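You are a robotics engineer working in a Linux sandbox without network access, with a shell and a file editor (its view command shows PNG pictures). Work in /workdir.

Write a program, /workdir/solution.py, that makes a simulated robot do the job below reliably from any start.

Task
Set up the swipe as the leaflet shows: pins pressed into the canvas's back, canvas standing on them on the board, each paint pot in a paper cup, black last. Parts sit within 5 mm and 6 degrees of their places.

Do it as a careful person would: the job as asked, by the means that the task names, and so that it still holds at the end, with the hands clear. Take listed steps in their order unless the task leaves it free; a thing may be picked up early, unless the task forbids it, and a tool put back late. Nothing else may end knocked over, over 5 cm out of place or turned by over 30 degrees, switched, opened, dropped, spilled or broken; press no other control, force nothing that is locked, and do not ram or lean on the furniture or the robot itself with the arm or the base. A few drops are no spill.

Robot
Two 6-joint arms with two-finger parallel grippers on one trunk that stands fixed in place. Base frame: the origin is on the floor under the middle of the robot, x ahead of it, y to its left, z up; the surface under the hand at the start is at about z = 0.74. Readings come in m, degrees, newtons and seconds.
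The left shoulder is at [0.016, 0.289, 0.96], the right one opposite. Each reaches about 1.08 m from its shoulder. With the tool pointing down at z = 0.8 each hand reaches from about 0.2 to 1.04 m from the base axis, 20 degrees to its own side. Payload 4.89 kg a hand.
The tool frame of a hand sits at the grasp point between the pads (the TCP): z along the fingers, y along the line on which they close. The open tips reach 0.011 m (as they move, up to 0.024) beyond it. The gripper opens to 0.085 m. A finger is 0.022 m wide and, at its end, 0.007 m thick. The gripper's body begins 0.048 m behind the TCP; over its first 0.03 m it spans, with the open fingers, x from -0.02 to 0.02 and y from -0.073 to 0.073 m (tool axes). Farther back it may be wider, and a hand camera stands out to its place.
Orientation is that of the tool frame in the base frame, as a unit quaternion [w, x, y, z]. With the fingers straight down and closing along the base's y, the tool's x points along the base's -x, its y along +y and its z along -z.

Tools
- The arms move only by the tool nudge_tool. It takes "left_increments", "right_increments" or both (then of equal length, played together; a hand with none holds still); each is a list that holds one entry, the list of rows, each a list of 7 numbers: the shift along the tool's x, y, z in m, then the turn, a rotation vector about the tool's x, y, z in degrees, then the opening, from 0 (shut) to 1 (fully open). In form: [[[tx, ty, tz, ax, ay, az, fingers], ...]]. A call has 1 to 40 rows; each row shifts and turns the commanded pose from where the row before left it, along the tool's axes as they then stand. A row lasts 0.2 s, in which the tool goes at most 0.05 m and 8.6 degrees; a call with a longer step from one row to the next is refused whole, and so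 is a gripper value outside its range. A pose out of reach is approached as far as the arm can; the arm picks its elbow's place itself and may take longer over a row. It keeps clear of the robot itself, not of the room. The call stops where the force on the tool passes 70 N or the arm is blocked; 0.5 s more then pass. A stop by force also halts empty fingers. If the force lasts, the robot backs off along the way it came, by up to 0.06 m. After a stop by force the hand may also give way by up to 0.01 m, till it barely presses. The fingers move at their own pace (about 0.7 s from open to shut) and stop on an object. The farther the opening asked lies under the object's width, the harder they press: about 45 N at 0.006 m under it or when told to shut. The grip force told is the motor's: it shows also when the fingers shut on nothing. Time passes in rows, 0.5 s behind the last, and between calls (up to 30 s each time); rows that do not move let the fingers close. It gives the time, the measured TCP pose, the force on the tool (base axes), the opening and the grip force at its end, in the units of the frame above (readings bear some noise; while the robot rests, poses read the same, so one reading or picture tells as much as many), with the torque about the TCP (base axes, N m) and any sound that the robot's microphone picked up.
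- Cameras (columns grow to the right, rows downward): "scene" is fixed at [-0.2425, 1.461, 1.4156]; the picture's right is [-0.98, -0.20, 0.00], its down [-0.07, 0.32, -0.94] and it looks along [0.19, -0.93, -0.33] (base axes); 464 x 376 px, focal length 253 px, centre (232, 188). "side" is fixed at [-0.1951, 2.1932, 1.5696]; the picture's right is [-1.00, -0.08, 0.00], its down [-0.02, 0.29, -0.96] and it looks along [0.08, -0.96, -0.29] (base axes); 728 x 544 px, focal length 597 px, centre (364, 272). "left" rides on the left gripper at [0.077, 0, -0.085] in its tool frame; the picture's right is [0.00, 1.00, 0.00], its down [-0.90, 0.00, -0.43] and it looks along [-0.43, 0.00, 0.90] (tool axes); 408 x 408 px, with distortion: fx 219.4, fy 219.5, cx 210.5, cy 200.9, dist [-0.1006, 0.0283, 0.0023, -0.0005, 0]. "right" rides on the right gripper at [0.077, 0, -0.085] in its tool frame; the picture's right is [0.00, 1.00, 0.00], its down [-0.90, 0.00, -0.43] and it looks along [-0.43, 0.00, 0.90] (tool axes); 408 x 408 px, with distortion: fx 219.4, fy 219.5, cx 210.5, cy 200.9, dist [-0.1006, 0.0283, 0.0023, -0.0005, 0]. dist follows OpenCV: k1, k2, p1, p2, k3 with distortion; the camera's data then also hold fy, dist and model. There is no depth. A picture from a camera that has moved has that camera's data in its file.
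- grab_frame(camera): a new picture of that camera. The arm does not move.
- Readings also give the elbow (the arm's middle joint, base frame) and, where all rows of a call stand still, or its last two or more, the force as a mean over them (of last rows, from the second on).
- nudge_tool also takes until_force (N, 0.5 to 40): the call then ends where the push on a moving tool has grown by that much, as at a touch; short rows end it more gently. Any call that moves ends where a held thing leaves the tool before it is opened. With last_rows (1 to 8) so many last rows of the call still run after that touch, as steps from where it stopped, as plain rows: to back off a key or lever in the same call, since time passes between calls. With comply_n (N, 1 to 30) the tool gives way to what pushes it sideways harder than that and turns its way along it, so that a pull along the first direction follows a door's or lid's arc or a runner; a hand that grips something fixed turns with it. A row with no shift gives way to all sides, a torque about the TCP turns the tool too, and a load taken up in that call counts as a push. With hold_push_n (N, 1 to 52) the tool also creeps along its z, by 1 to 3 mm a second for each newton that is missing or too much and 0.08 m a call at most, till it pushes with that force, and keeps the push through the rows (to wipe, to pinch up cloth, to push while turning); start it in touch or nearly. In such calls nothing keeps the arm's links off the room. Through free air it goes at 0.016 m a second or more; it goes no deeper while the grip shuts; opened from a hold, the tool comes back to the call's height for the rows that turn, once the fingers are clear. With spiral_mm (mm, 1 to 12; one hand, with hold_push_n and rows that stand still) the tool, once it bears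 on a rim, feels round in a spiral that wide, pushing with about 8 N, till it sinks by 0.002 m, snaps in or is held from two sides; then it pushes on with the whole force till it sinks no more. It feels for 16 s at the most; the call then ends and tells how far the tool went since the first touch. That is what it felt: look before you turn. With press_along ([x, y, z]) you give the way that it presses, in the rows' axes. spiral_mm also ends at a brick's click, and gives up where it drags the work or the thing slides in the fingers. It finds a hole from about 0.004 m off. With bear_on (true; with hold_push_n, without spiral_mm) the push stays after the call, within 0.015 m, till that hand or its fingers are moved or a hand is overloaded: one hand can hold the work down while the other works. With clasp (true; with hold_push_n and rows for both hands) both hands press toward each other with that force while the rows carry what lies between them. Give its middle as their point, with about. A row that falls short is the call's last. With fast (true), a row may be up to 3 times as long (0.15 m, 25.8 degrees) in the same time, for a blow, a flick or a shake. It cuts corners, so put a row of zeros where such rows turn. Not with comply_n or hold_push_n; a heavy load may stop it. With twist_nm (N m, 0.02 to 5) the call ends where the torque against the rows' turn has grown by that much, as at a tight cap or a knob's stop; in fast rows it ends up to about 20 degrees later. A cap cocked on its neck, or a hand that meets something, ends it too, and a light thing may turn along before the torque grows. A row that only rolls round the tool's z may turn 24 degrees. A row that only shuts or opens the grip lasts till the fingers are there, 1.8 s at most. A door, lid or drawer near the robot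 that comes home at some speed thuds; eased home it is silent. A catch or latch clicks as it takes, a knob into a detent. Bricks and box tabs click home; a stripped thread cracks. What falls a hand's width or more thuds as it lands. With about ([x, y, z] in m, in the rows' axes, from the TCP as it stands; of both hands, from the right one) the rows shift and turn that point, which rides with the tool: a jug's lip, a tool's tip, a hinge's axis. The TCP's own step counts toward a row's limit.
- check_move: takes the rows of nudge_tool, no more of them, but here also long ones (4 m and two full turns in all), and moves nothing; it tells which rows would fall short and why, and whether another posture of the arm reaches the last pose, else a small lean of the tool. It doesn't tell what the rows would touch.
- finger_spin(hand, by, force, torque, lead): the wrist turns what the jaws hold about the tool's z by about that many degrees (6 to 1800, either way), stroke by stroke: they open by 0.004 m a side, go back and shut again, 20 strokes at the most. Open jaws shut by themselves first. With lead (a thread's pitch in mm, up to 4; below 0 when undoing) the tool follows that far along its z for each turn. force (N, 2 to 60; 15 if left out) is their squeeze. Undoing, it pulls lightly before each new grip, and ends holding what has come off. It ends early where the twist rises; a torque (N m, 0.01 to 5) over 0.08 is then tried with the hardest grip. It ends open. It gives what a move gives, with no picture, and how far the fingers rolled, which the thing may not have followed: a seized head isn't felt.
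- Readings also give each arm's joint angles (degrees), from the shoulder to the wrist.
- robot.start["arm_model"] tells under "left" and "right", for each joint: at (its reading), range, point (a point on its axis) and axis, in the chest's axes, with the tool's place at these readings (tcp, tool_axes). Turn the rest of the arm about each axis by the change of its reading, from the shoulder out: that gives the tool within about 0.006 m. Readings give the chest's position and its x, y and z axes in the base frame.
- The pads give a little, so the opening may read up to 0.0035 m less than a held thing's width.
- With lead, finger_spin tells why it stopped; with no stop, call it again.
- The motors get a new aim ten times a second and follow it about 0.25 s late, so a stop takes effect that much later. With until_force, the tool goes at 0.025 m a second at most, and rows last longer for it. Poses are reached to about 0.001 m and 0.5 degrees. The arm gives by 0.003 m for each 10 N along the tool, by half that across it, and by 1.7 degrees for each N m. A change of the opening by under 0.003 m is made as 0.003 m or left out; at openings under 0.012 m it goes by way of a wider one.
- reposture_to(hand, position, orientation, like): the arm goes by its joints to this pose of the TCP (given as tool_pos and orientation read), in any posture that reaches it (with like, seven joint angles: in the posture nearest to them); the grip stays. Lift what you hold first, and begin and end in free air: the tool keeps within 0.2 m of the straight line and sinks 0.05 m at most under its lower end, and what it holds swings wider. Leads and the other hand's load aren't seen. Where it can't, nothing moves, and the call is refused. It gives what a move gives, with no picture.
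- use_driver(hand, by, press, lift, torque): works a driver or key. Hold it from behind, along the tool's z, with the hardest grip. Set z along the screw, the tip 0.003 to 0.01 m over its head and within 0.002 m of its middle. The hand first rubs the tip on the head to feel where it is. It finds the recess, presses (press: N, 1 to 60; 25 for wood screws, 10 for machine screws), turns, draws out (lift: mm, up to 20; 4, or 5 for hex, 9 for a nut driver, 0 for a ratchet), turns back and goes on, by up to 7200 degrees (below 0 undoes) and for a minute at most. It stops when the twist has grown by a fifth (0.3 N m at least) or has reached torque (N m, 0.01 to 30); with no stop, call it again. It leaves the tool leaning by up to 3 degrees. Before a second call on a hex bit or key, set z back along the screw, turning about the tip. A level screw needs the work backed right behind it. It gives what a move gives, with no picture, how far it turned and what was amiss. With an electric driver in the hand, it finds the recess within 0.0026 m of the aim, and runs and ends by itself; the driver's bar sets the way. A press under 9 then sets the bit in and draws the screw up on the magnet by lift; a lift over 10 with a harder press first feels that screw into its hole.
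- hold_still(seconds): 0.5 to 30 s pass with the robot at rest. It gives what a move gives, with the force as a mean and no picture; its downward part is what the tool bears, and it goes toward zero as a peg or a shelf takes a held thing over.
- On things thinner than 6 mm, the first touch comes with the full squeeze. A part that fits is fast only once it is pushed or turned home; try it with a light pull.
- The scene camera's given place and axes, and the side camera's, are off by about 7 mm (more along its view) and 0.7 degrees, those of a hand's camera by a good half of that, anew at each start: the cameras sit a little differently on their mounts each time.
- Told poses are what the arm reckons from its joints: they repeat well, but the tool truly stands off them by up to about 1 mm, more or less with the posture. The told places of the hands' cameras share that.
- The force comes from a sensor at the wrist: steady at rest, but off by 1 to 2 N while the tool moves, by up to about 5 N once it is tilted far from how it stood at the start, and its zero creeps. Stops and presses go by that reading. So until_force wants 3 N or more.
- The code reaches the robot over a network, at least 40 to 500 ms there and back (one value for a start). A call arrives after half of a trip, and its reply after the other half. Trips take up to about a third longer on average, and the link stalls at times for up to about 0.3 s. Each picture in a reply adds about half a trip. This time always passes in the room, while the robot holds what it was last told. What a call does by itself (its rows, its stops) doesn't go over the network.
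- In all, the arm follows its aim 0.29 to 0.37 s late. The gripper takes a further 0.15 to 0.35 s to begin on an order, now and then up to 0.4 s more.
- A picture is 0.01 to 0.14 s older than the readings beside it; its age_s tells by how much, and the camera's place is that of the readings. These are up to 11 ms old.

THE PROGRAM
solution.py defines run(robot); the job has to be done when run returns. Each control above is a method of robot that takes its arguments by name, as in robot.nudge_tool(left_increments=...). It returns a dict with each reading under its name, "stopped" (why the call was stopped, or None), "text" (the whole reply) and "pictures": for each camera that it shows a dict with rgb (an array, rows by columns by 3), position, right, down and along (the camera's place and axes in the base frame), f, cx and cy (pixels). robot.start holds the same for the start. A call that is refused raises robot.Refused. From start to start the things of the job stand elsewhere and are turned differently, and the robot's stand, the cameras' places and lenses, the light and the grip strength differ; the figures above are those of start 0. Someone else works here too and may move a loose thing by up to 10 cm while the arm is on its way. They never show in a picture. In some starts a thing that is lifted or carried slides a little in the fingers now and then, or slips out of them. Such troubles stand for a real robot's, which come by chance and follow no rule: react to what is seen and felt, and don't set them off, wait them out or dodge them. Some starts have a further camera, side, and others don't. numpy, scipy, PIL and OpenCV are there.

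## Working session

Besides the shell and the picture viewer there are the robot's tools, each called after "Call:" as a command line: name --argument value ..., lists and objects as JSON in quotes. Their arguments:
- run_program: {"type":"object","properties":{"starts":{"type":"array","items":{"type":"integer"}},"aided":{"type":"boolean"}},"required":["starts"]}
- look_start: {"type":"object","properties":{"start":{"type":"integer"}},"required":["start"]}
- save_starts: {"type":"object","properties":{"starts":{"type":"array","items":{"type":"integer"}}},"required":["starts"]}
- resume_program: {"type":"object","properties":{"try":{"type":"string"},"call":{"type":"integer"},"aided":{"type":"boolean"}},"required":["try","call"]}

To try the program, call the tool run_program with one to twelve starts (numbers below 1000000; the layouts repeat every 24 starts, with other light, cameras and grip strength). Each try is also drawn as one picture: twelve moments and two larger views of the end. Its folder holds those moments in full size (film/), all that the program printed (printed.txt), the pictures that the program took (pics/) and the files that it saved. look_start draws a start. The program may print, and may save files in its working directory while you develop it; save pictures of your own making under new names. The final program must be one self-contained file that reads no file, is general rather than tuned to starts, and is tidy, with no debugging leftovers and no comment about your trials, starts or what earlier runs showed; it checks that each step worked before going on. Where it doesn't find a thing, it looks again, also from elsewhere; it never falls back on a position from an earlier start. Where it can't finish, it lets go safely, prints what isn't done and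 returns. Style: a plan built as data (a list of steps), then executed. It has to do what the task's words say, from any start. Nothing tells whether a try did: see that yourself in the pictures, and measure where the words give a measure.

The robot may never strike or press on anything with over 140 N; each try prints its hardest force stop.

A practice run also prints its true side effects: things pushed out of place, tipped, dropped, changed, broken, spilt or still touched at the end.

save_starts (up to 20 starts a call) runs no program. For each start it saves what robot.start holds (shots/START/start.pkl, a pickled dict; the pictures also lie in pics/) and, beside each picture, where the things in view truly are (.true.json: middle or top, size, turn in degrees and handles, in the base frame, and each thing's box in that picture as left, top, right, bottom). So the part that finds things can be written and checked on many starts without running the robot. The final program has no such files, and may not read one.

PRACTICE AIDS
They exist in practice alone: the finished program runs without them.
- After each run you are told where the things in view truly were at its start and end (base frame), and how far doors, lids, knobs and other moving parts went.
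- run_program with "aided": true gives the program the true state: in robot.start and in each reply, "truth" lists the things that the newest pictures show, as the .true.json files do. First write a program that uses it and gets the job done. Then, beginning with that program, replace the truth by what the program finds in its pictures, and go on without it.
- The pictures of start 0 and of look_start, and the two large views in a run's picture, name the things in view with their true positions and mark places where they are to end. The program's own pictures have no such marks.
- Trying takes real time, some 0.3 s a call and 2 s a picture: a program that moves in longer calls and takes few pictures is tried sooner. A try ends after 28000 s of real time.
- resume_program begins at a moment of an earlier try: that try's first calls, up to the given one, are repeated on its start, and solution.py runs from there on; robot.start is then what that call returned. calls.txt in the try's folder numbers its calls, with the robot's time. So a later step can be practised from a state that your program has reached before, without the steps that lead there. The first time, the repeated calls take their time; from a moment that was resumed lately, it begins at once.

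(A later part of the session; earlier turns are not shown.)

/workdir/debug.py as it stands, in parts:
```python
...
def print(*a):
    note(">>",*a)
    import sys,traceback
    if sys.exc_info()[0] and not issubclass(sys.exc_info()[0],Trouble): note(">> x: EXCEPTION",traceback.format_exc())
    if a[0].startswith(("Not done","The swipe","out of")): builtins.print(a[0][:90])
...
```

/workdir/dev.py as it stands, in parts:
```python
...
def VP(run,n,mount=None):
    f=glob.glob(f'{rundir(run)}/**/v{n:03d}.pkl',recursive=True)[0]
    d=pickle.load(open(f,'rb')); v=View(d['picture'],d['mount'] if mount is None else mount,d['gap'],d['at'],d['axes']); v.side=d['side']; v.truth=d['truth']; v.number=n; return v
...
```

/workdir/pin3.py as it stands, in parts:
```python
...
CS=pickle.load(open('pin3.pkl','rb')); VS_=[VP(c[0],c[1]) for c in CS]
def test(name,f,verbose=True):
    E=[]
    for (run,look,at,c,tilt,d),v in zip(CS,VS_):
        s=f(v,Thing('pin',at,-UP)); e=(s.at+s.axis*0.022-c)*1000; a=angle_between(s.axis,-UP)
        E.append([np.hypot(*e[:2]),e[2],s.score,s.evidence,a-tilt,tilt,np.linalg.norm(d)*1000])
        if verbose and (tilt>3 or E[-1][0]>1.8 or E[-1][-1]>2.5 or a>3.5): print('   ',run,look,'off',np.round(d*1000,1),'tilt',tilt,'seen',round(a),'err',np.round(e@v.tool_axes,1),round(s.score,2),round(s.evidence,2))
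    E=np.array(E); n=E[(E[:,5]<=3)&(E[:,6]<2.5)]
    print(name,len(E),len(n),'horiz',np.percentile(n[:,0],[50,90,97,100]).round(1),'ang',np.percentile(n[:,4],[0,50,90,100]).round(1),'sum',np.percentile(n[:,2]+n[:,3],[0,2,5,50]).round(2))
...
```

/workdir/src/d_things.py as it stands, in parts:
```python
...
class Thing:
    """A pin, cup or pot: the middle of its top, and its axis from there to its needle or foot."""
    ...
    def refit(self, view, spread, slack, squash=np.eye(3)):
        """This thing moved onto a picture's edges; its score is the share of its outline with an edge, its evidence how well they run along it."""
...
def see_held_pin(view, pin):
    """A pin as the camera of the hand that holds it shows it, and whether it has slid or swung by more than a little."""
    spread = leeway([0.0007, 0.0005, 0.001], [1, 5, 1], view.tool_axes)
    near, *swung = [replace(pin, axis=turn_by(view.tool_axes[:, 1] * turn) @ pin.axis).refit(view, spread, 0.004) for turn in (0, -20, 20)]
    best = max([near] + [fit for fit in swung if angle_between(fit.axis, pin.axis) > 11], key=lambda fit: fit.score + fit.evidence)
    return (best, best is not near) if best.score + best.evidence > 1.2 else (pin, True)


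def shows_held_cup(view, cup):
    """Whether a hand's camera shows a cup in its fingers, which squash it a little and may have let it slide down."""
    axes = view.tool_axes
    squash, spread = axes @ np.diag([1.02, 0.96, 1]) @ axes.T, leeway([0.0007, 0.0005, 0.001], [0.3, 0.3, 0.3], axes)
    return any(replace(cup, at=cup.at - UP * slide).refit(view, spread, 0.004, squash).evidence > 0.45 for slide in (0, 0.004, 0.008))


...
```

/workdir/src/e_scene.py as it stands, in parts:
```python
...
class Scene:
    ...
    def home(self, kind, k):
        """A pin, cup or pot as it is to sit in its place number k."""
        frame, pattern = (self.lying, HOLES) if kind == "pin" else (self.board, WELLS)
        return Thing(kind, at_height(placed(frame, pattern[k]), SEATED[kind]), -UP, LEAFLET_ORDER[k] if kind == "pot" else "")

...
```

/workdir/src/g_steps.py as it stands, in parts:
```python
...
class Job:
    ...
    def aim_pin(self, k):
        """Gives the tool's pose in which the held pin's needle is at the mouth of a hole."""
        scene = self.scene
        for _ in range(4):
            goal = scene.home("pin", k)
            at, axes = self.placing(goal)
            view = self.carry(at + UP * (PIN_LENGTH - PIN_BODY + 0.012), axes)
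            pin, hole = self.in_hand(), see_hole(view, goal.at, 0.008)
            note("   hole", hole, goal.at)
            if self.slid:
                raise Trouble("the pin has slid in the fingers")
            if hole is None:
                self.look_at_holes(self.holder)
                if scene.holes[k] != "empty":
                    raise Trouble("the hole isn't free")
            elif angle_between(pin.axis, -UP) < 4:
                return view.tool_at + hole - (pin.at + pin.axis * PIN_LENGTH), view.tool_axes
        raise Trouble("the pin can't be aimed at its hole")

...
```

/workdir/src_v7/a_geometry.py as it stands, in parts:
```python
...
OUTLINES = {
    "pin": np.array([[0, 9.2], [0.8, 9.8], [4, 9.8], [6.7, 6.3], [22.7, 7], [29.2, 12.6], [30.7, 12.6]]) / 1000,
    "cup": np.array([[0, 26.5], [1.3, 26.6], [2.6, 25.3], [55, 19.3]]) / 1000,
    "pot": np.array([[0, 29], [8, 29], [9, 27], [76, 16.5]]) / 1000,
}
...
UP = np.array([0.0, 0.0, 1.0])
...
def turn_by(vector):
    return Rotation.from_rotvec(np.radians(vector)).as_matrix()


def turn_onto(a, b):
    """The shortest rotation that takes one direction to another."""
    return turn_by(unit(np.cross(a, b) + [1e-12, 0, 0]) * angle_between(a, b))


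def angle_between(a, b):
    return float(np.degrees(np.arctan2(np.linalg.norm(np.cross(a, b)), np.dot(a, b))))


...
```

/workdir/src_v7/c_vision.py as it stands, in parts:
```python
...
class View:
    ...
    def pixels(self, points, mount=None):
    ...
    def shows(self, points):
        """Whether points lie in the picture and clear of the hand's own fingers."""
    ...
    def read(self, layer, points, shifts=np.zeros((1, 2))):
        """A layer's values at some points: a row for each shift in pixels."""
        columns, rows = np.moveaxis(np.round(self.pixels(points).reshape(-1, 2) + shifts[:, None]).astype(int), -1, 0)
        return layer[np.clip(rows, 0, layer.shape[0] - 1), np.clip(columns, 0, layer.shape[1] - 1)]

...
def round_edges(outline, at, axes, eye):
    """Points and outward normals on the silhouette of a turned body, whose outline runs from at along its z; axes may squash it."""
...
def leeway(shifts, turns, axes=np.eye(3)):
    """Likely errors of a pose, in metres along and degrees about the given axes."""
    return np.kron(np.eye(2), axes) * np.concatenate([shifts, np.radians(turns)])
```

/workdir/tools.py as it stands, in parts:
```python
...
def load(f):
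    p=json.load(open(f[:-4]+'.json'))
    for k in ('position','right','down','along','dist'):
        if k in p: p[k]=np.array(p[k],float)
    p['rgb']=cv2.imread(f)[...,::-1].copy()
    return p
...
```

```bash
cd /workdir && for r in 047_start101 047_start106; do echo == $r; grep -n -B28 "can't be aimed" runs/$r/log.txt | cut -c1-200 | grep -v "^.*nudge" | head -50; done
```

```text
== 047_start101
81-  look v019 left
82-   plan pin  [0.9658 0.3404 0.7502] [-0.0081 -0.9962  0.0872] 0.91
83-      ('left', 0.038, 5.3, 50) None
84-  . #55 155.5 l [0.9661 0.3474 0.8048] e[ 0.3 -0.3 -0.5] F[-3.7 -0.3  2.4] g0.0384 0.0 
85-  look v020 left
86-   hover pin [ 0.1519 -0.559   0.    ] 0.43603622835942374 0.97 0.79
87-  . #57 158.6 l [0.9656 0.3474 0.7646] e[-0.2 -0.3 -1.2] F[-3.9 -0.6  2.5] g0.0384 0.1 
88-  . #58 160.8 l [0.9656 0.3474 0.7645] e[-0.2 -0.3 -1.3] F[-3.8 -0.3  2.6] g0.0195 17.5 
89-  . #59 166.4 l [0.642  0.1893 0.8236] e[-0.4  0.2 -0.7] F[ 3.9 -1.3  0.4] g0.0195 18.0 
90-  look v021 left
91-   TRUTH pin prior-true [0.4 0.2 0.5] tilt 0 0 seen-true [0.4 0.2 0.5] 0
92-   tight False [-0.0317  0.0299  0.3131] 4 0.74 0.71 0.0195 18.0
93-   hole [0.6405 0.2038 0.762 ] [0.6402 0.2039 0.793 ]
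94-  . #61 168.5 l [0.6429 0.1892 0.8228] e[ 0.3  0.8 -0.5] F[ 4.1 -1.5  0.3] g0.0195 17.3 
95-  look v022 left
96-   TRUTH pin prior-true [ 1.3 -0.2 -0.7] tilt 0 5 seen-true [ 1.3 -0.2 -0.7] 0
97-   tight False [-0.0272 -0.0586 -0.285 ] 5 0.81 0.78 0.0195 17.3
98-   hole [0.6408 0.2036 0.762 ] [0.6402 0.2039 0.793 ]
99-  . #63 170.6 l [0.6426 0.1893 0.8244] e[ 0.2  0.1 -0.1] F[ 3.8 -0.8  0. ] g0.0195 17.7 
100-  look v023 left
101-   TRUTH pin prior-true [ 0.1 -0.4  0.1] tilt 0 1 seen-true [ 0.1 -0.4  0.1] 0
102-   tight False [-0.0526 -0.1149  0.4001] 5 0.71 0.68 0.0195 17.7
103-   hole [0.6409 0.2038 0.762 ] [0.6402 0.2039 0.793 ]
104-  . #65 172.7 l [0.6427 0.189  0.8229] e[ 0.2  0.7 -0.6] F[ 4.3 -1.3  0.4] g0.0195 17.8 
105-  look v024 left
106-   TRUTH pin prior-true [ 1.5 -0.1 -0.8] tilt 0 4 seen-true [ 1.5 -0.1 -0.8] 0
107-   tight False [-0.1255  0.1519 -0.3622] 4 0.83 0.77 0.0195 17.8
108-   hole [0.6403 0.204  0.762 ] [0.6402 0.2039 0.793 ]
109:>> pin 3 pressed into the canvas: the pin can't be aimed at its hole
== 047_start106
61-   plan pin  [1.034  0.3468 0.7502] [ 0.5932 -0.8003  0.0872] 0.88
62-      ('left', 0.038, 3.5, 50) None
63-  . #43 135.5 l [1.0298 0.3524 0.805 ] e[ 0.1 -0.2 -0.3] F[ 1.3  0.9 -1.1] g0.0384 0.1 
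64-  look v017 left
65-   hover pin [0.8937 0.0458 0.    ] 0.946925588180704 0.92 0.81
66-  . #45 137.8 l [1.0305 0.3527 0.8048] e[-0.  -0.3 -0.8] F[ 0.8  0.9 -1.4] g0.0384 0.1 
67-  . #46 140.8 l [1.0305 0.3527 0.7654] e[-0.  -0.3 -0.7] F[ 0.9  0.9 -1.2] g0.0384 0.0 
68-  . #47 143.3 l [1.0305 0.3528 0.7654] e[-0.  -0.2 -0.7] F[ 0.9  1.  -1.1] g0.0201 27.8 
69-  . #48 149.9 l [1.0069 0.2561 0.8227] e[ 0.2 -0.9 -1.3] F[-0.2  1.   0.7] g0.0201 28.1 
70-  look v018 left
71-   TRUTH pin prior-true [0.6 0.8 1.3] tilt 0 1 seen-true [0.6 0.8 1.3] 0
72-   tight False [ 0.0028 -0.0378  0.4134] 5 0.71 0.85 0.0201 28.1
73-   hole [1.0208 0.2622 0.762 ] [1.0211 0.2636 0.793 ]
74-  . #50 153.7 l [1.0066 0.2555 0.8221] e[ 0.5 -1.1 -0.9] F[-0.2  1.6  0. ] g0.0201 27.4 
75-  look v019 left
76-   TRUTH pin prior-true [ 1.6  0.3 -0.5] tilt 0 5 seen-true [ 1.6  0.3 -0.5] 0
77-   tight False [-0.1445  0.1825 -0.6747] 6 0.81 0.89 0.0201 27.4
78-   hole [1.0213 0.2626 0.762 ] [1.0211 0.2636 0.793 ]
79-  . #52 157.4 l [1.007  0.256  0.8232] e[-0.  -0.8 -0.8] F[0.1 1.7 0.8] g0.0201 28.6 
80-  look v020 left
81-   TRUTH pin prior-true [ 0.5 -0.1  0.6] tilt 0 1 seen-true [ 0.5 -0.1  0.6] 0
82-   tight False [-0.0559  0.0595  0.3477] 5 0.63 0.84 0.0201 28.6
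83-   hole [1.0208 0.2624 0.762 ] [1.0211 0.2636 0.793 ]
84-  . #54 161.1 l [1.0068 0.2556 0.8216] e[ 0.4 -0.8 -1.2] F[0.2 1.5 0.8] g0.0201 28.0 
85-  look v021 left
86-   TRUTH pin prior-true [ 1.9  0.5 -0.3] tilt 0 5 seen-true [ 1.9  0.5 -0.3] 0
87-   tight False [-0.0542 -0.2698 -0.5472] 5 0.93 0.88 0.0201 28.0
88-   hole [1.0213 0.2626 0.762 ] [1.0211 0.2636 0.793 ]
89:>> pin 2 pressed into the canvas: the pin can't be aimed at its hole
```

```bash
cd /workdir && grep -n "def placings" -A32 src/f_planner.py; cat debug.py | head -70
```

```text
102:def placings(scene, grasp, thing, goal):
103-    """The tool poses, all round, that bring a thing held in this grasp to a goal, with their costs and the thing's axes there."""
104-    axis = goal.axis
105-    if goal.lying:
106-        along = thing.axis if thing.lying else thing.axis[2] * grasp.axes[:, 2]
107-        axis = heading(bearing(along), np.degrees(np.arcsin(goal.axis[2])))
108-    turns = rot("z", np.arange(0.0, 360, 10)) @ turn_onto(thing.axis, axis)
109-    places, axes = goal.middle + turns @ (grasp.at - thing.middle), turns @ grasp.axes
110-    gap = max(grasp.style.width, 2 * OUTLINES[thing.kind][0, 1]) + 0.01
111-    costs = pose_costs(scene.without(thing).prisms(), grasp.hand, places, axes, gap, RISES[thing.kind])
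112-    return places, axes, costs + (max(angle_between(axes[0, :, 2], -UP) - 50, 0) / 8) ** 2, turns @ thing.axis
113-
114-
115-def direct_grasp(scene, hands, thing, goal):
116-    """The best grasp that takes a thing to its goal in one go, or None; its cost includes that of the placing."""
117-    best, pin = None, thing.kind == "pin"
118-    for grasp in grasps(scene, hands, thing, STYLES[thing.kind, thing.lying], PRESSING_LEANS[thing.lying] if pin else LEANS):
119-        if best and grasp.cost >= best.cost:
120-            break
121-        if grasp.axes[:, 2] @ thing.axis > (0.6 if pin else 0.5):
122-            grasp.cost += placings(scene, grasp, thing, goal)[2].min()
123-            if grasp.cost < (best.cost if best else np.inf):
124-                best = grasp
125-    return best
126-
127-
128-def drawing(scene, pin, grasp, helper):
129-    """For a pin that stands in the block: the grasp turned so that it leaves room for another hand, the pose in which that hand's
130-    shut fingers hold the block down, and the pull that this withstands; None if the hands can't do it."""
131-    turns = rot("z", np.arange(0.0, 360, 10))
132-    grips, grip_axes = pin.at + turns @ (grasp.at - pin.at), turns @ grasp.axes
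133-    grip_costs = pose_costs(scene.without(pin).prisms(), grasp.hand, grips, grip_axes, grasp.style.opening, RISES["pin"])
134-    along = (pin.at - scene.block)[:2] @ heading(scene.block[2])[:2]


import pickle, builtins, time as _time, os as _os, base64 as _b64
np.set_printoptions(precision=4,suppress=True,linewidth=200,legacy='1.25')
_log=open('log.txt','w',buffering=1)
def note(*a): builtins.print(*a,file=_log)
def print(*a):
    note(">>",*a)
    import sys,traceback
    if sys.exc_info()[0] and not issubclass(sys.exc_info()[0],Trouble): note(">> x: EXCEPTION",traceback.format_exc())
    if a[0].startswith(("Not done","The swipe","out of")): builtins.print(a[0][:90])
_calls=[0]; _t0=_time.time(); RESUME=None; SKIP=None; DEADLINE=1e18
_drop=[]
class _Counting:
    def __init__(self,robot): self._r=robot; self.start=robot.start; self.Refused=robot.Refused
    def __getattr__(self,name):
        f=getattr(self._r,name)
        def call(**k):
            _calls[0]+=1
            if _drop and name=='nudge_tool':
                rows=[v for n,v in k.items() if n.endswith('increments')][0][0]
                n=min(_drop.pop(),len(rows)-4); note('   DROP at row',n,'of',len(rows))
                rows[n:]=[r[:6]+[min(r[6]+0.2,1)] for r in rows[n:]]
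            return f(**k)
        return call
class _Late(Exception): pass
def trace(h):
    if _time.time()>DEADLINE: raise _Late()
    p,R=h.measured(); L=h.reply
    extra=[l for l in L['text'].split('\n') if not l.startswith(('left','right','chest','time_s','truth','stopped')) and l.strip()]
    note(f"  . #{_calls[0]} {L['time_s']:.1f} {h.side[0]} {p} e{np.round((p-h.at)*1000,1)} F{h.force} g{h.gap} {h.squeeze} {(L['stopped'] or '')[:50]}",*[e[:150] for e in extra])
_n=[0]
def truth_note(view,thing,seen):
    ts=[t for t in (view.truth or []) if thing.kind in t['name'] and thing.colour in t['name']]
    if ts:
        ref=lambda x: x.at+x.axis*{'pin':0.022,'cup':0.0275,'pot':0.038}[x.kind]
        t=min(ts,key=lambda t:np.linalg.norm(ref(thing)-t['centre']))
        note('   TRUTH',thing.kind,'prior-true',np.round((ref(thing)-t['centre'])@view.tool_axes*1000,1),'tilt',round(angle_between(thing.axis,-UP)),t.get('tilt'),
             *(['seen-true',np.round((ref(seen)-t['centre'])@view.tool_axes*1000,1),round(angle_between(seen.axis,-UP))] if seen else ['gone',t['centre']]))
def _saved_look(self):
    r=self.robot.grab_frame(camera=self.side); pic=r['pictures'][self.side]; _n[0]+=1
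    v=View(pic,self.mount,self.gap,*self.measured())
    pickle.dump(dict(picture=pic,mount=self.mount.copy(),gap=v.gap,at=v.tool_at,axes=v.tool_axes,side=self.side,truth=r.get('truth')),open(f'v{_n[0]:03d}.pkl','wb'))
    note(f'  look v{_n[0]:03d} {self.side}')
    v.number=_n[0]; v.truth=r.get('truth')
    return v
Hand.look=_saved_look
def checkpoint(job,step):
    note(f'== STEP {step.name} #{_calls[0]} real {_time.time()-_t0:.0f} cpu {_time.process_time():.0f}')
    sc=dict(vars(job.scene)); sc['loose']=[vars(t) for t in sc['loose']]; sc['misses']=[]
    st=dict(calls=_calls[0],n=_n[0],scene=sc,tuned=[h.side for h in job.tuned],extra=dict(fast=job.fast,canvas_placed=job.canvas_placed,lost=job.lost,wary=job.wary),grip={h.side:g for h,g in job.canvas_grip.items()},
            hands=[{k:({a:b for a,b in v.items() if a not in('pictures','truth','arm_model')} if k=='reply' else v) for k,v in vars(h).items() if k!='robot'} for h in job.hands])
    pickle.dump(st,open(f's{_calls[0]:03d}.pkl','wb'))
_init=Job.__init__
def _job_init(self,robot):
    robot=_Counting(robot)
    if RESUME:
        st=pickle.loads(_b64.b64decode(RESUME)); robot.start=st['hands'][0]['reply']
    _init(self,robot)
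    note('cwd',_os.getcwd())
    if RESUME:
        _calls[0]=st['calls']; _n[0]=st['n']
        for h,d in zip(self.hands,st['hands']): vars(h).update(d)
        by={h.side:h for h in self.hands}
        vars(self.scene).update(st['scene']); self.scene.loose=[Thing(**t) for t in st['scene']['loose']]
        vars(self).update(st['extra']); self.tuned+=[by[s] for s in st['tuned']]; self.canvas_grip.update({by[s]:g for s,g in st['grip'].items()})
Job.__init__=_job_init
_plan=make_plan
def make_plan(job):
    plan=_plan(job)
```

```bash
cd /workdir && cat > pin5.py <<'EOF'
from dev import *
def tile(run,n):
    v=VP(run,n)
    t=min((t for t in v.truth if 'push pin' in t['name']),key=lambda t:np.linalg.norm(t['centre']-v.tool_at))
    c=np.array(t['centre']); p=Thing('pin',c+UP*0.022,-UP)
    s,sl=see_held_pin(v,p)
    px=v.pixels(c); x,y=px.astype(int); Z=4; R=55
    rgb=v.rgb if hasattr(v,'rgb') else None
    d=pickle.load(open(f'runs/{run}/v{n:03d}.pkl','rb'))['picture']['rgb']
    im=cv2.resize(d[y-R:y+R,x-R:x+R],None,fx=Z,fy=Z,interpolation=cv2.INTER_CUBIC).copy()
    for th,col in ((s,(255,0,0)),):
        pts,_=round_edges(OUTLINES['pin'],th.at,turn_onto(UP,th.axis),v.eye)
        for q,sh in zip(v.pixels(pts),v.shows(pts)):
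            if sh: cv2.circle(im,tuple(((q-[x-R,y-R]+0.5)*Z).astype(int)),1,col,-1)
    print(run,n,t.get('tilt'),angle_between(s.axis,-UP),s.score,s.evidence)
    return im
ims=[tile('047_start101',n) for n in (21,22,23)]+[tile('047_start106',n) for n in (18,19,20)]
from PIL import Image
Image.fromarray(np.vstack([np.hstack(ims[:3]),np.hstack(ims[3:])])).save('pics/a.png')
EOF
python pin5.py
```

```text
047_start101 21 0 0.9587091170512155 0.6538461538461539 0.8389835585521368
047_start101 22 5 12.325641057619828 0.7777777777777778 0.741593934265215
047_start101 23 1 4.601210638287547 0.7307692307692307 0.7383990108511814
047_start106 18 1 0.22285649373988625 0.8611111111111112 0.8986648394717481
047_start106 19 5 0.31429521536732463 0.75 0.7907698931632685
047_start106 20 1 1.0761936839994506 0.8888888888888888 0.917426470946634
```

View /workdir/pics/a.png

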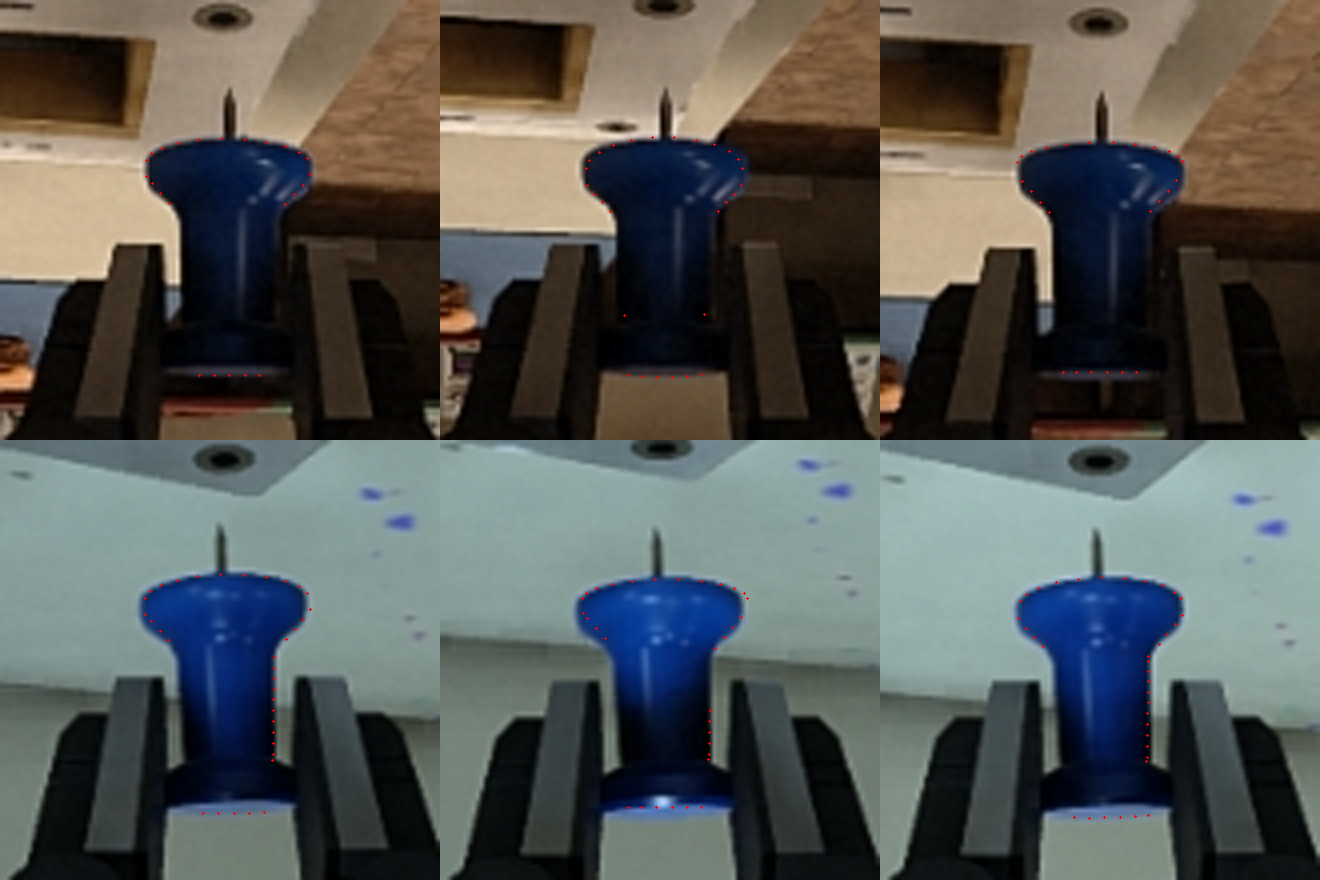

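```bash
cd /workdir && cat > pin6.py <<'EOF'
import sys
__name__='x'
exec(open('pin3.py').read())
def variant(ny,thr,margin):
    def f(view,pin):
        def fit(turn,ly):
            return replace(pin, axis=turn_by(view.tool_axes[:, 1] * turn) @ pin.axis).refit(view, leeway([0.0007, 0.0005, 0.001], [1, ly, 1], view.tool_axes), 0.004)
        near=fit(0,ny)
        swung=[s for s in (fit(t,5) for t in (0,-20,20)) if angle_between(s.axis,pin.axis)>thr]
        best=max([near]+swung,key=lambda s:s.score+s.evidence+margin*(s is near))
        return best
    return f
test('now',lambda v,p:see_held_pin(v,p)[0])
for a in [(2,11,0),(2,8,0.05),(1,8,0.1)]:
    test(str(a),variant(*a))
EOF
python pin6.py new
```

```text
    025_start20 14 off [-0.9 -0.2 -0.2] tilt 4 seen 1 err [0.  0.1 0.1] 0.62 0.79
    025_start21 18 off [ 1.1 -1.  -1.4] tilt 0 seen 0 err [ 1.3 -0.9 -1.1] 0.87 0.93
    025_start28 21 off [ 1.  -1.  -0.5] tilt 2 seen 3 err [ 1.7 -0.8 -1.1] 0.67 0.7
    025_start29 21 off [-0.7  1.  -0.4] tilt 4 seen 1 err [ 0.1  1.  -0.1] 0.51 0.73
    026_start39 14 off [ 2.3 -0.9 -1.8] tilt 6 seen 13 err [-1.2 -0.2  2.2] 0.78 0.75
    026_start39 20 off [ 1.3  0.6 -0.8] tilt 5 seen 4 err [0.4 0.5 0.1] 0.79 0.87
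    026_start39 26 off [ 0.2 -1.1 -1.2] tilt 4 seen 3 err [-0.1 -0.5 -0.3] 0.84 0.89
    026_start43 39 off [ 0.8  0.6 -1.3] tilt 6 seen 3 err [ 0.1  0.2 -0.2] 0.62 0.8
    026_start46 19 off [-2.1 -0.4  0.9] tilt 3 seen 1 err [-1.8 -0.5  1.3] 0.7 0.86
    026_start46 29 off [-1.1  0.3  0.9] tilt 1 seen 1 err [-2.   0.4  0.8] 0.9 0.91
    026_start46 46 off [ 0.6  0.3 -1.2] tilt 5 seen 3 err [ 0.1  0.1 -0.2] 0.92 0.91
    027_start47 54 off [-1.2  0.1  8.8] tilt 2 seen 0 err [-1.2  0.1  8.8] 1.0 1.0
    038_start49 25 off [ 5.  -0.4 -9.2] tilt 21 seen 0 err [ 5.  -0.4 -9.2] 1.0 1.0
    038_start49 38 off [-2.   0.7 -1.3] tilt 1 seen 4 err [-0.1  0.8 -1.5] 0.69 0.77
    038_start71 14 off [-1.4  1.3  0.7] tilt 4 seen 4 err [0.1 0.1 0.6] 0.95 0.92
    040_start55 31 off [ 2.5  0.3 -3.8] tilt 11 seen 15 err [-1.4  0.4  0. ] 0.68 0.77
    040_start56 17 off [ 1.2 -0.6 -1.4] tilt 4 seen 3 err [ 0.7 -0.2 -0.4] 0.88 0.85
    040_start58 29 off [-0.1 -0.4 -1.5] tilt 4 seen 1 err [-0.1 -0.1 -0.6] 0.93 0.84
    040_start60 14 off [-1.1 -0.2  1.7] tilt 0 seen 0 err [-0.6  0.   1.9] 0.59 0.8
    040_start65 23 off [-1.6 -0.1  0.9] tilt 1 seen 1 err [-1.4 -0.4  1.5] 0.81 0.91
    042_start72 13 off [ 1.3 -1.3 -1.2] tilt 1 seen 1 err [ 1.1 -0.6 -1.4] 0.91 0.9
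    042_start73 18 off [ 0.8  0.3 -0.9] tilt 4 seen 3 err [ 0.2  0.2 -0. ] 0.88 0.92
    042_start75 25 off [ 0.7  0.1 -1.2] tilt 4 seen 2 err [ 0.8  0.2 -0.1] 0.96 0.9
    043_start88 13 off [ 5.1  0.  -5.1] tilt 15 seen 16 err [ 0.7 -0.  -0.8] 0.86 0.81
    043_start88 20 off [ 6.4 -0.3 -7.7] tilt 19 seen 16 err [ 2.3  0.4 -3.2] 0.65 0.74
    043_start88 33 off [ 16.7  -1.4 -11.1] tilt 45 seen 0 err [ 16.7  -1.4 -11.1] 1.0 1.0
    043_start90 21 off [ 1.2 -0.6 -1.6] tilt 1 seen 0 err [ 1.1 -0.6 -1.4] 0.96 0.91
    043_start91 14 off [ 0.5  1.3 -0.7] tilt 0 seen 1 err [ 0.3  1.8 -0.8] 0.69 0.81
    043_start93 13 off [ 0.5  0.9 -1.5] tilt 1 seen 1 err [ 1.4  0.8 -1.3] 0.92 0.88
    047_start106 18 off [0.6 0.8 1.3] tilt 1 seen 4 err [1.7 0.6 0.5] 0.72 0.85
    047_start108 21 off [ 6.2  1.1 -6. ] tilt 20 seen 20 err [ 0.2  0.6 -0.8] 0.91 0.84
    047_start98 41 off [ 0.2 -1.  -0.4] tilt 1 seen 4 err [-0.7 -0.5  0.3] 0.58 0.78
    047_start99 19 off [ 5.1  1.1 -4.9] tilt 19 seen 16 err [ 0.6  0.4 -0.2] 0.74 0.82
    047_start99 63 off [ 7.9 -0.6  7.7] tilt 165 seen 0 err [ 7.9 -0.6  7.7] 1.0 1.0
now 352 331 horiz [0.7 1.4 1.7 2.3] ang [-2.6 -0.1  1.2  3.5] sum [1.22 1.37 1.42 1.67]
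    025_start20 14 off [-0.9 -0.2 -0.2] tilt 4 seen 0 err [-0.3 -0.   0.2] 0.43 0.8
    025_start21 18 off [ 1.1 -1.  -1.4] tilt 0 seen 0 err [ 1.3 -0.9 -1.1] 0.87 0.93
    025_start29 21 off [-0.7  1.  -0.4] tilt 4 seen 0 err [-0.1  1.   0. ] 0.54 0.74
    026_start39 14 off [ 2.3 -0.9 -1.8] tilt 6 seen 13 err [-1.2 -0.2  2.2] 0.78 0.75
    026_start39 20 off [ 1.3  0.6 -0.8] tilt 5 seen 14 err [-2.1  0.3  3.1] 0.78 0.76
    026_start39 26 off [ 0.2 -1.1 -1.2] tilt 4 seen 1 err [ 0.2 -0.6 -1. ] 0.75 0.89
    026_start43 39 off [ 0.8  0.6 -1.3] tilt 6 seen 0 err [ 1.2  0.4 -0.9] 0.47 0.72
    026_start46 19 off [-2.1 -0.4  0.9] tilt 3 seen 0 err [-1.7 -0.5  1.1] 0.68 0.87
    026_start46 46 off [ 0.6  0.3 -1.2] tilt 5 seen 1 err [ 0.5  0.1 -1. ] 0.89 0.9
    027_start47 54 off [-1.2  0.1  8.8] tilt 2 seen 15 err [-6.1 -0.1 11.5] 0.37 0.58
    038_start49 25 off [ 5.  -0.4 -9.2] tilt 21 seen 1 err [ 5.5  0.2 -8.6] 0.53 0.59
    038_start63 28 off [ 1.3  1.3 -1.2] tilt 2 seen 1 err [ 1.3  0.8 -1.1] 0.86 0.77
    038_start71 14 off [-1.4  1.3  0.7] tilt 4 seen 2 err [-0.4  0.1  1.4] 0.93 0.9
    040_start55 31 off [ 2.5  0.3 -3.8] tilt 11 seen 15 err [-1.4  0.4  0. ] 0.68 0.77
    040_start56 17 off [ 1.2 -0.6 -1.4] tilt 4 seen 1 err [ 1.2 -0.4 -1.3] 0.88 0.82
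    040_start58 29 off [-0.1 -0.4 -1.5] tilt 4 seen 0 err [ 0.2 -0.1 -1. ] 0.93 0.83
    040_start60 14 off [-1.1 -0.2  1.7] tilt 0 seen 0 err [-0.6 -0.   2. ] 0.66 0.81
    040_start65 23 off [-1.6 -0.1  0.9] tilt 1 seen 0 err [-1.2 -0.4  1.4] 0.81 0.91
    042_start72 13 off [ 1.3 -1.3 -1.2] tilt 1 seen 1 err [ 1.1 -0.6 -1.4] 0.91 0.9
    042_start73 18 off [ 0.8  0.3 -0.9] tilt 4 seen 1 err [ 0.8  0.1 -0.8] 0.85 0.88
    042_start75 25 off [ 0.7  0.1 -1.2] tilt 4 seen 1 err [ 1.1  0.1 -0.6] 1.0 0.89
    043_start88 13 off [ 5.1  0.  -5.1] tilt 15 seen 16 err [ 0.7 -0.  -0.8] 0.86 0.81
    043_start88 20 off [ 6.4 -0.3 -7.7] tilt 19 seen 16 err [ 2.3  0.4 -3.2] 0.65 0.74
    043_start88 33 off [ 16.7  -1.4 -11.1] tilt 45 seen 23 err [ 21.4  -1.1 -18.7] 0.75 0.45
    043_start90 21 off [ 1.2 -0.6 -1.6] tilt 1 seen 0 err [ 1.1 -0.5 -1.4] 0.96 0.91
    043_start91 14 off [ 0.5  1.3 -0.7] tilt 0 seen 1 err [ 0.4  1.8 -0.9] 0.64 0.82
    043_start93 13 off [ 0.5  0.9 -1.5] tilt 1 seen 0 err [ 1.2  0.8 -1.1] 0.92 0.88
    047_start108 21 off [ 6.2  1.1 -6. ] tilt 20 seen 20 err [ 0.2  0.6 -0.8] 0.91 0.84
    047_start99 19 off [ 5.1  1.1 -4.9] tilt 19 seen 16 err [ 0.6  0.4 -0.2] 0.74 0.82
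    047_start99 63 off [ 7.9 -0.6  7.7] tilt 165 seen 17 err [ 3.1 -0.5 12.5] 0.41 0.52
(2, 11, 0) 352 331 horiz [0.7 1.3 1.8 2. ] ang [-2.7 -0.6  0.3  0.9] sum [1.21 1.35 1.41 1.66]
    025_start20 14 off [-0.9 -0.2 -0.2] tilt 4 seen 0 err [-0.3 -0.   0.2] 0.43 0.8
    025_start21 18 off [ 1.1 -1.  -1.4] tilt 0 seen 0 err [ 1.3 -0.9 -1.1] 0.87 0.93
    025_start29 21 off [-0.7  1.  -0.4] tilt 4 seen 0 err [-0.1  1.   0. ] 0.54 0.74
    026_start39 14 off [ 2.3 -0.9 -1.8] tilt 6 seen 13 err [-1.2 -0.2  2.2] 0.78 0.75
    026_start39 20 off [ 1.3  0.6 -0.8] tilt 5 seen 1 err [ 1.1  0.5 -0.7] 0.65 0.85
    026_start39 26 off [ 0.2 -1.1 -1.2] tilt 4 seen 1 err [ 0.2 -0.6 -1. ] 0.75 0.89
    026_start43 39 off [ 0.8  0.6 -1.3] tilt 6 seen 11 err [-1.6  0.1  2.2] 0.56 0.75
    026_start46 19 off [-2.1 -0.4  0.9] tilt 3 seen 0 err [-1.7 -0.5  1.1] 0.68 0.87
    026_start46 46 off [ 0.6  0.3 -1.2] tilt 5 seen 11 err [-1.9  0.3  2.6] 0.97 0.89
    027_start47 54 off [-1.2  0.1  8.8] tilt 2 seen 10 err [-5.2 -0.  10. ] 0.32 0.72
    038_start49 25 off [ 5.  -0.4 -9.2] tilt 21 seen 1 err [ 5.5  0.2 -8.6] 0.53 0.59
    038_start63 28 off [ 1.3  1.3 -1.2] tilt 2 seen 1 err [ 1.3  0.8 -1.1] 0.86 0.77
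    038_start71 14 off [-1.4  1.3  0.7] tilt 4 seen 2 err [-0.4  0.1  1.4] 0.93 0.9
    040_start55 31 off [ 2.5  0.3 -3.8] tilt 11 seen 15 err [-1.4  0.4  0. ] 0.68 0.77
    040_start56 17 off [ 1.2 -0.6 -1.4] tilt 4 seen 1 err [ 1.2 -0.4 -1.3] 0.88 0.82
    040_start58 29 off [-0.1 -0.4 -1.5] tilt 4 seen 9 err [-1.9 -0.1  2. ] 0.97 0.87
    040_start60 14 off [-1.1 -0.2  1.7] tilt 0 seen 0 err [-0.6 -0.   2. ] 0.66 0.81
    040_start65 23 off [-1.6 -0.1  0.9] tilt 1 seen 0 err [-1.2 -0.4  1.4] 0.81 0.91
    042_start72 13 off [ 1.3 -1.3 -1.2] tilt 1 seen 1 err [ 1.1 -0.6 -1.4] 0.91 0.9
    042_start73 18 off [ 0.8  0.3 -0.9] tilt 4 seen 1 err [ 0.8  0.1 -0.8] 0.85 0.88
    042_start75 25 off [ 0.7  0.1 -1.2] tilt 4 seen 1 err [ 1.1  0.1 -0.6] 1.0 0.89
    043_start88 13 off [ 5.1  0.  -5.1] tilt 15 seen 16 err [ 0.7 -0.  -0.8] 0.86 0.81
    043_start88 20 off [ 6.4 -0.3 -7.7] tilt 19 seen 16 err [ 2.3  0.4 -3.2] 0.65 0.74
    043_start88 33 off [ 16.7  -1.4 -11.1] tilt 45 seen 23 err [ 21.4  -1.1 -18.7] 0.75 0.45
    043_start90 21 off [ 1.2 -0.6 -1.6] tilt 1 seen 0 err [ 1.1 -0.5 -1.4] 0.96 0.91
    043_start91 14 off [ 0.5  1.3 -0.7] tilt 0 seen 1 err [ 0.4  1.8 -0.9] 0.64 0.82
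    043_start93 13 off [ 0.5  0.9 -1.5] tilt 1 seen 0 err [ 1.2  0.8 -1.1] 0.92 0.88
    047_start108 21 off [ 6.2  1.1 -6. ] tilt 20 seen 20 err [ 0.2  0.6 -0.8] 0.91 0.84
    047_start99 19 off [ 5.1  1.1 -4.9] tilt 19 seen 16 err [ 0.6  0.4 -0.2] 0.74 0.82
    047_start99 63 off [ 7.9 -0.6  7.7] tilt 165 seen 0 err [ 7.5 -0.8  7.5] 0.41 0.5
(2, 8, 0.05) 352 331 horiz [0.7 1.3 1.8 2. ] ang [-2.7 -0.6  0.3  0.9] sum [1.21 1.35 1.41 1.66]
    025_start20 14 off [-0.9 -0.2 -0.2] tilt 4 seen 0 err [-0.4 -0.   0.2] 0.43 0.8
    025_start21 18 off [ 1.1 -1.  -1.4] tilt 0 seen 0 err [ 1.3 -0.9 -1.1] 0.87 0.93
    025_start28 17 off [ 1.6  0.4 -1. ] tilt 1 seen 0 err [ 1.3 -0.1 -1.3] 0.77 0.76
    025_start29 21 off [-0.7  1.  -0.4] tilt 4 seen 0 err [-0.1  1.   0.1] 0.54 0.74
    026_start39 14 off [ 2.3 -0.9 -1.8] tilt 6 seen 13 err [-1.2 -0.2  2.2] 0.78 0.75
    026_start39 20 off [ 1.3  0.6 -0.8] tilt 5 seen 0 err [ 1.3  0.4 -0.9] 0.63 0.85
    026_start39 26 off [ 0.2 -1.1 -1.2] tilt 4 seen 1 err [ 0.3 -0.6 -1.2] 0.71 0.89
    026_start43 39 off [ 0.8  0.6 -1.3] tilt 6 seen 11 err [-1.6  0.1  2.2] 0.56 0.75
    026_start46 19 off [-2.1 -0.4  0.9] tilt 3 seen 0 err [-1.7 -0.5  1.1] 0.7 0.87
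    026_start46 46 off [ 0.6  0.3 -1.2] tilt 5 seen 0 err [ 0.6  0.1 -1.2] 0.89 0.91
    027_start47 54 off [-1.2  0.1  8.8] tilt 2 seen 10 err [-5.2 -0.  10. ] 0.32 0.72
    038_start49 25 off [ 5.  -0.4 -9.2] tilt 21 seen 0 err [ 5.5  0.2 -8.5] 0.53 0.59
    038_start63 28 off [ 1.3  1.3 -1.2] tilt 2 seen 1 err [ 1.4  0.8 -1.2] 0.86 0.77
    038_start71 14 off [-1.4  1.3  0.7] tilt 4 seen 1 err [-0.6  0.1  1.6] 0.93 0.89
    040_start55 31 off [ 2.5  0.3 -3.8] tilt 11 seen 15 err [-1.4  0.4  0. ] 0.68 0.77
    040_start56 17 off [ 1.2 -0.6 -1.4] tilt 4 seen 0 err [ 1.3 -0.4 -1.5] 0.85 0.81
    040_start58 29 off [-0.1 -0.4 -1.5] tilt 4 seen 9 err [-1.9 -0.1  2. ] 0.97 0.87
    040_start60 14 off [-1.1 -0.2  1.7] tilt 0 seen 0 err [-0.6 -0.   2.1] 0.65 0.81
    040_start65 23 off [-1.6 -0.1  0.9] tilt 1 seen 0 err [-1.2 -0.3  1.3] 0.81 0.91
    042_start72 13 off [ 1.3 -1.3 -1.2] tilt 1 seen 1 err [ 1.1 -0.6 -1.5] 0.91 0.9
    042_start73 18 off [ 0.8  0.3 -0.9] tilt 4 seen 0 err [ 0.9  0.1 -1. ] 0.81 0.88
    042_start75 25 off [ 0.7  0.1 -1.2] tilt 4 seen 0 err [ 1.2  0.1 -0.7] 0.96 0.89
    043_start88 13 off [ 5.1  0.  -5.1] tilt 15 seen 16 err [ 0.7 -0.  -0.8] 0.86 0.81
    043_start88 20 off [ 6.4 -0.3 -7.7] tilt 19 seen 16 err [ 2.3  0.4 -3.2] 0.65 0.74
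    043_start88 33 off [ 16.7  -1.4 -11.1] tilt 45 seen 23 err [ 21.4  -1.1 -18.7] 0.75 0.45
    043_start90 21 off [ 1.2 -0.6 -1.6] tilt 1 seen 0 err [ 1.1 -0.5 -1.4] 0.96 0.91
    043_start91 14 off [ 0.5  1.3 -0.7] tilt 0 seen 1 err [ 0.4  1.8 -1. ] 0.67 0.82
    047_start108 21 off [ 6.2  1.1 -6. ] tilt 20 seen 20 err [ 0.2  0.6 -0.8] 0.91 0.84
    047_start108 52 off [ 1.   1.1 -1.4] tilt 1 seen 1 err [ 0.8  0.5 -1.7] 0.72 0.78
    047_start99 19 off [ 5.1  1.1 -4.9] tilt 19 seen 16 err [ 0.6  0.4 -0.2] 0.74 0.82
    047_start99 63 off [ 7.9 -0.6  7.7] tilt 165 seen 0 err [ 7.6 -0.8  7.4] 0.39 0.51
(1, 8, 0.1) 352 331 horiz [0.7 1.4 1.8 2. ] ang [-2.8 -0.8  0.2  0.5] sum [1.19 1.35 1.39 1.66]
```

```bash
cd /workdir && cp -r src src_v8 && python - <<'EOF'
import re
p='src/d_things.py'; s=open(p).read()
old=s[s.index("    spread = leeway([0.0007, 0.0005, 0.001], [1, 5, 1], view.tool_axes)\n"):s.index("    best = max([near] +")]
new='''    axes = view.tool_axes
    near, *swung = [replace(pin, axis=turn_by(axes[:, 1] * turn) @ pin.axis).refit(view, leeway([0.0007, 0.0005, 0.001], [1, play, 1], axes), 0.004)
                    for turn, play in ((0, 3.5), (-20, 5), (20, 5))]
'''
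s=s.replace(old,new); open(p,'w').write(s)
p='src/g_steps.py'; s=open(p).read()
s=s.replace('''        for _ in range(4):
            goal = scene.home("pin", k)''','''        for tolerance in (4, 5, 6, 7):
            goal = scene.home("pin", k)''').replace("elif angle_between(pin.axis, -UP) < 4:","elif angle_between(pin.axis, -UP) < tolerance:")
open(p,'w').write(s)
EOF
echo "DEADLINE=_time.time()+6000" > mode.py; sh build.sh mode.py
cat > pin7.py <<'EOF'
__name__='x'
exec(open('pin3.py').read())
test('now',lambda v,p:see_held_pin(v,p)[0],False)
print(sum(see_held_pin(v,Thing('pin',c[2],-UP))[1] for c,v in zip(CS,VS_) if c[4]<8 and np.linalg.norm(c[5])<0.004))
EOF
python pin7.py; grep -n "" runs/047_start99/log.txt | awk '/#225 /,/#337 /' | grep -v "  \. #" | cut -c1-210
```

```text
now 352 331 horiz [0.7 1.3 1.7 2.1] ang [-2.6 -0.3  0.8  3.2] sum [1.21 1.36 1.41 1.66]
1
310:  look v081 left
312:  look v082 left
314:  look v083 left
316:  look v084 left
318:  look v085 left
320:  look v086 left
322:  look v087 left
324:  look v088 left
326:  look v089 left
328:  look v090 left
329:>> pin 4 pressed into the canvas: the pin is no longer where it was
331:  look v091 left
332:   holes [ 0.8142  0.2363 -3.971 ] ['pin', 'empty', 'pin', 'pin'] [(array([0.8685, 0.4169]), 0.73)]
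333:== STEP pin 4 pressed into the canvas #246 real 749 cpu 74
335:  look v092 left
337:  look v093 left
339:  look v094 left
341:  look v095 left
343:  look v096 left
345:  look v097 left
347:  look v098 left
349:  look v099 left
351:  look v100 left
353:  look v101 left
355:  look v102 left
356:>> pin 4 pressed into the canvas: no pin for it is found
358:  look v103 left
359:   holes [ 0.8141  0.2361 -3.9927] ['pin', 'empty', 'pin', 'pin'] [(array([0.8683, 0.4167]), 0.72)]
360:== STEP pin 4 pressed into the canvas #270 real 813 cpu 87
362:  look v104 left
364:  look v105 left
366:  look v106 left
368:  look v107 left
370:  look v108 left
372:  look v109 left
374:  look v110 left
376:  look v111 left
378:  look v112 left
379:>> pin 4 pressed into the canvas: no pin for it is found
381:  look v113 left
382:   holes [ 0.8141  0.2361 -4.0002] ['pin', 'empty', 'pin', 'pin'] [(array([0.8684, 0.417 ]), 0.72)]
383:== STEP pin 4 pressed into the canvas #290 real 865 cpu 98
385:  look v114 left
387:  look v115 left
389:  look v116 left
391:  look v117 left
393:  look v118 left
395:  look v119 left
397:  look v120 left
399:  look v121 left
401:  look v122 left
403:  look v123 left
405:  look v124 left
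406:>> pin 4 pressed into the canvas: the pin is no longer where it was
408:  look v125 left
409:   holes [ 0.8141  0.2363 -4.0349] ['pin', 'empty', 'pin', 'pin'] [(array([0.8685, 0.4172]), 0.74)]
410:== STEP pin 4 pressed into the canvas #314 real 928 cpu 111
412:  look v126 left
414:  look v127 left
416:  look v128 left
418:  look v129 left
420:  look v130 left
422:  look v131 left
424:  look v132 left
426:  look v133 left
428:  look v134 left
430:  look v135 left
432:  look v136 left
```

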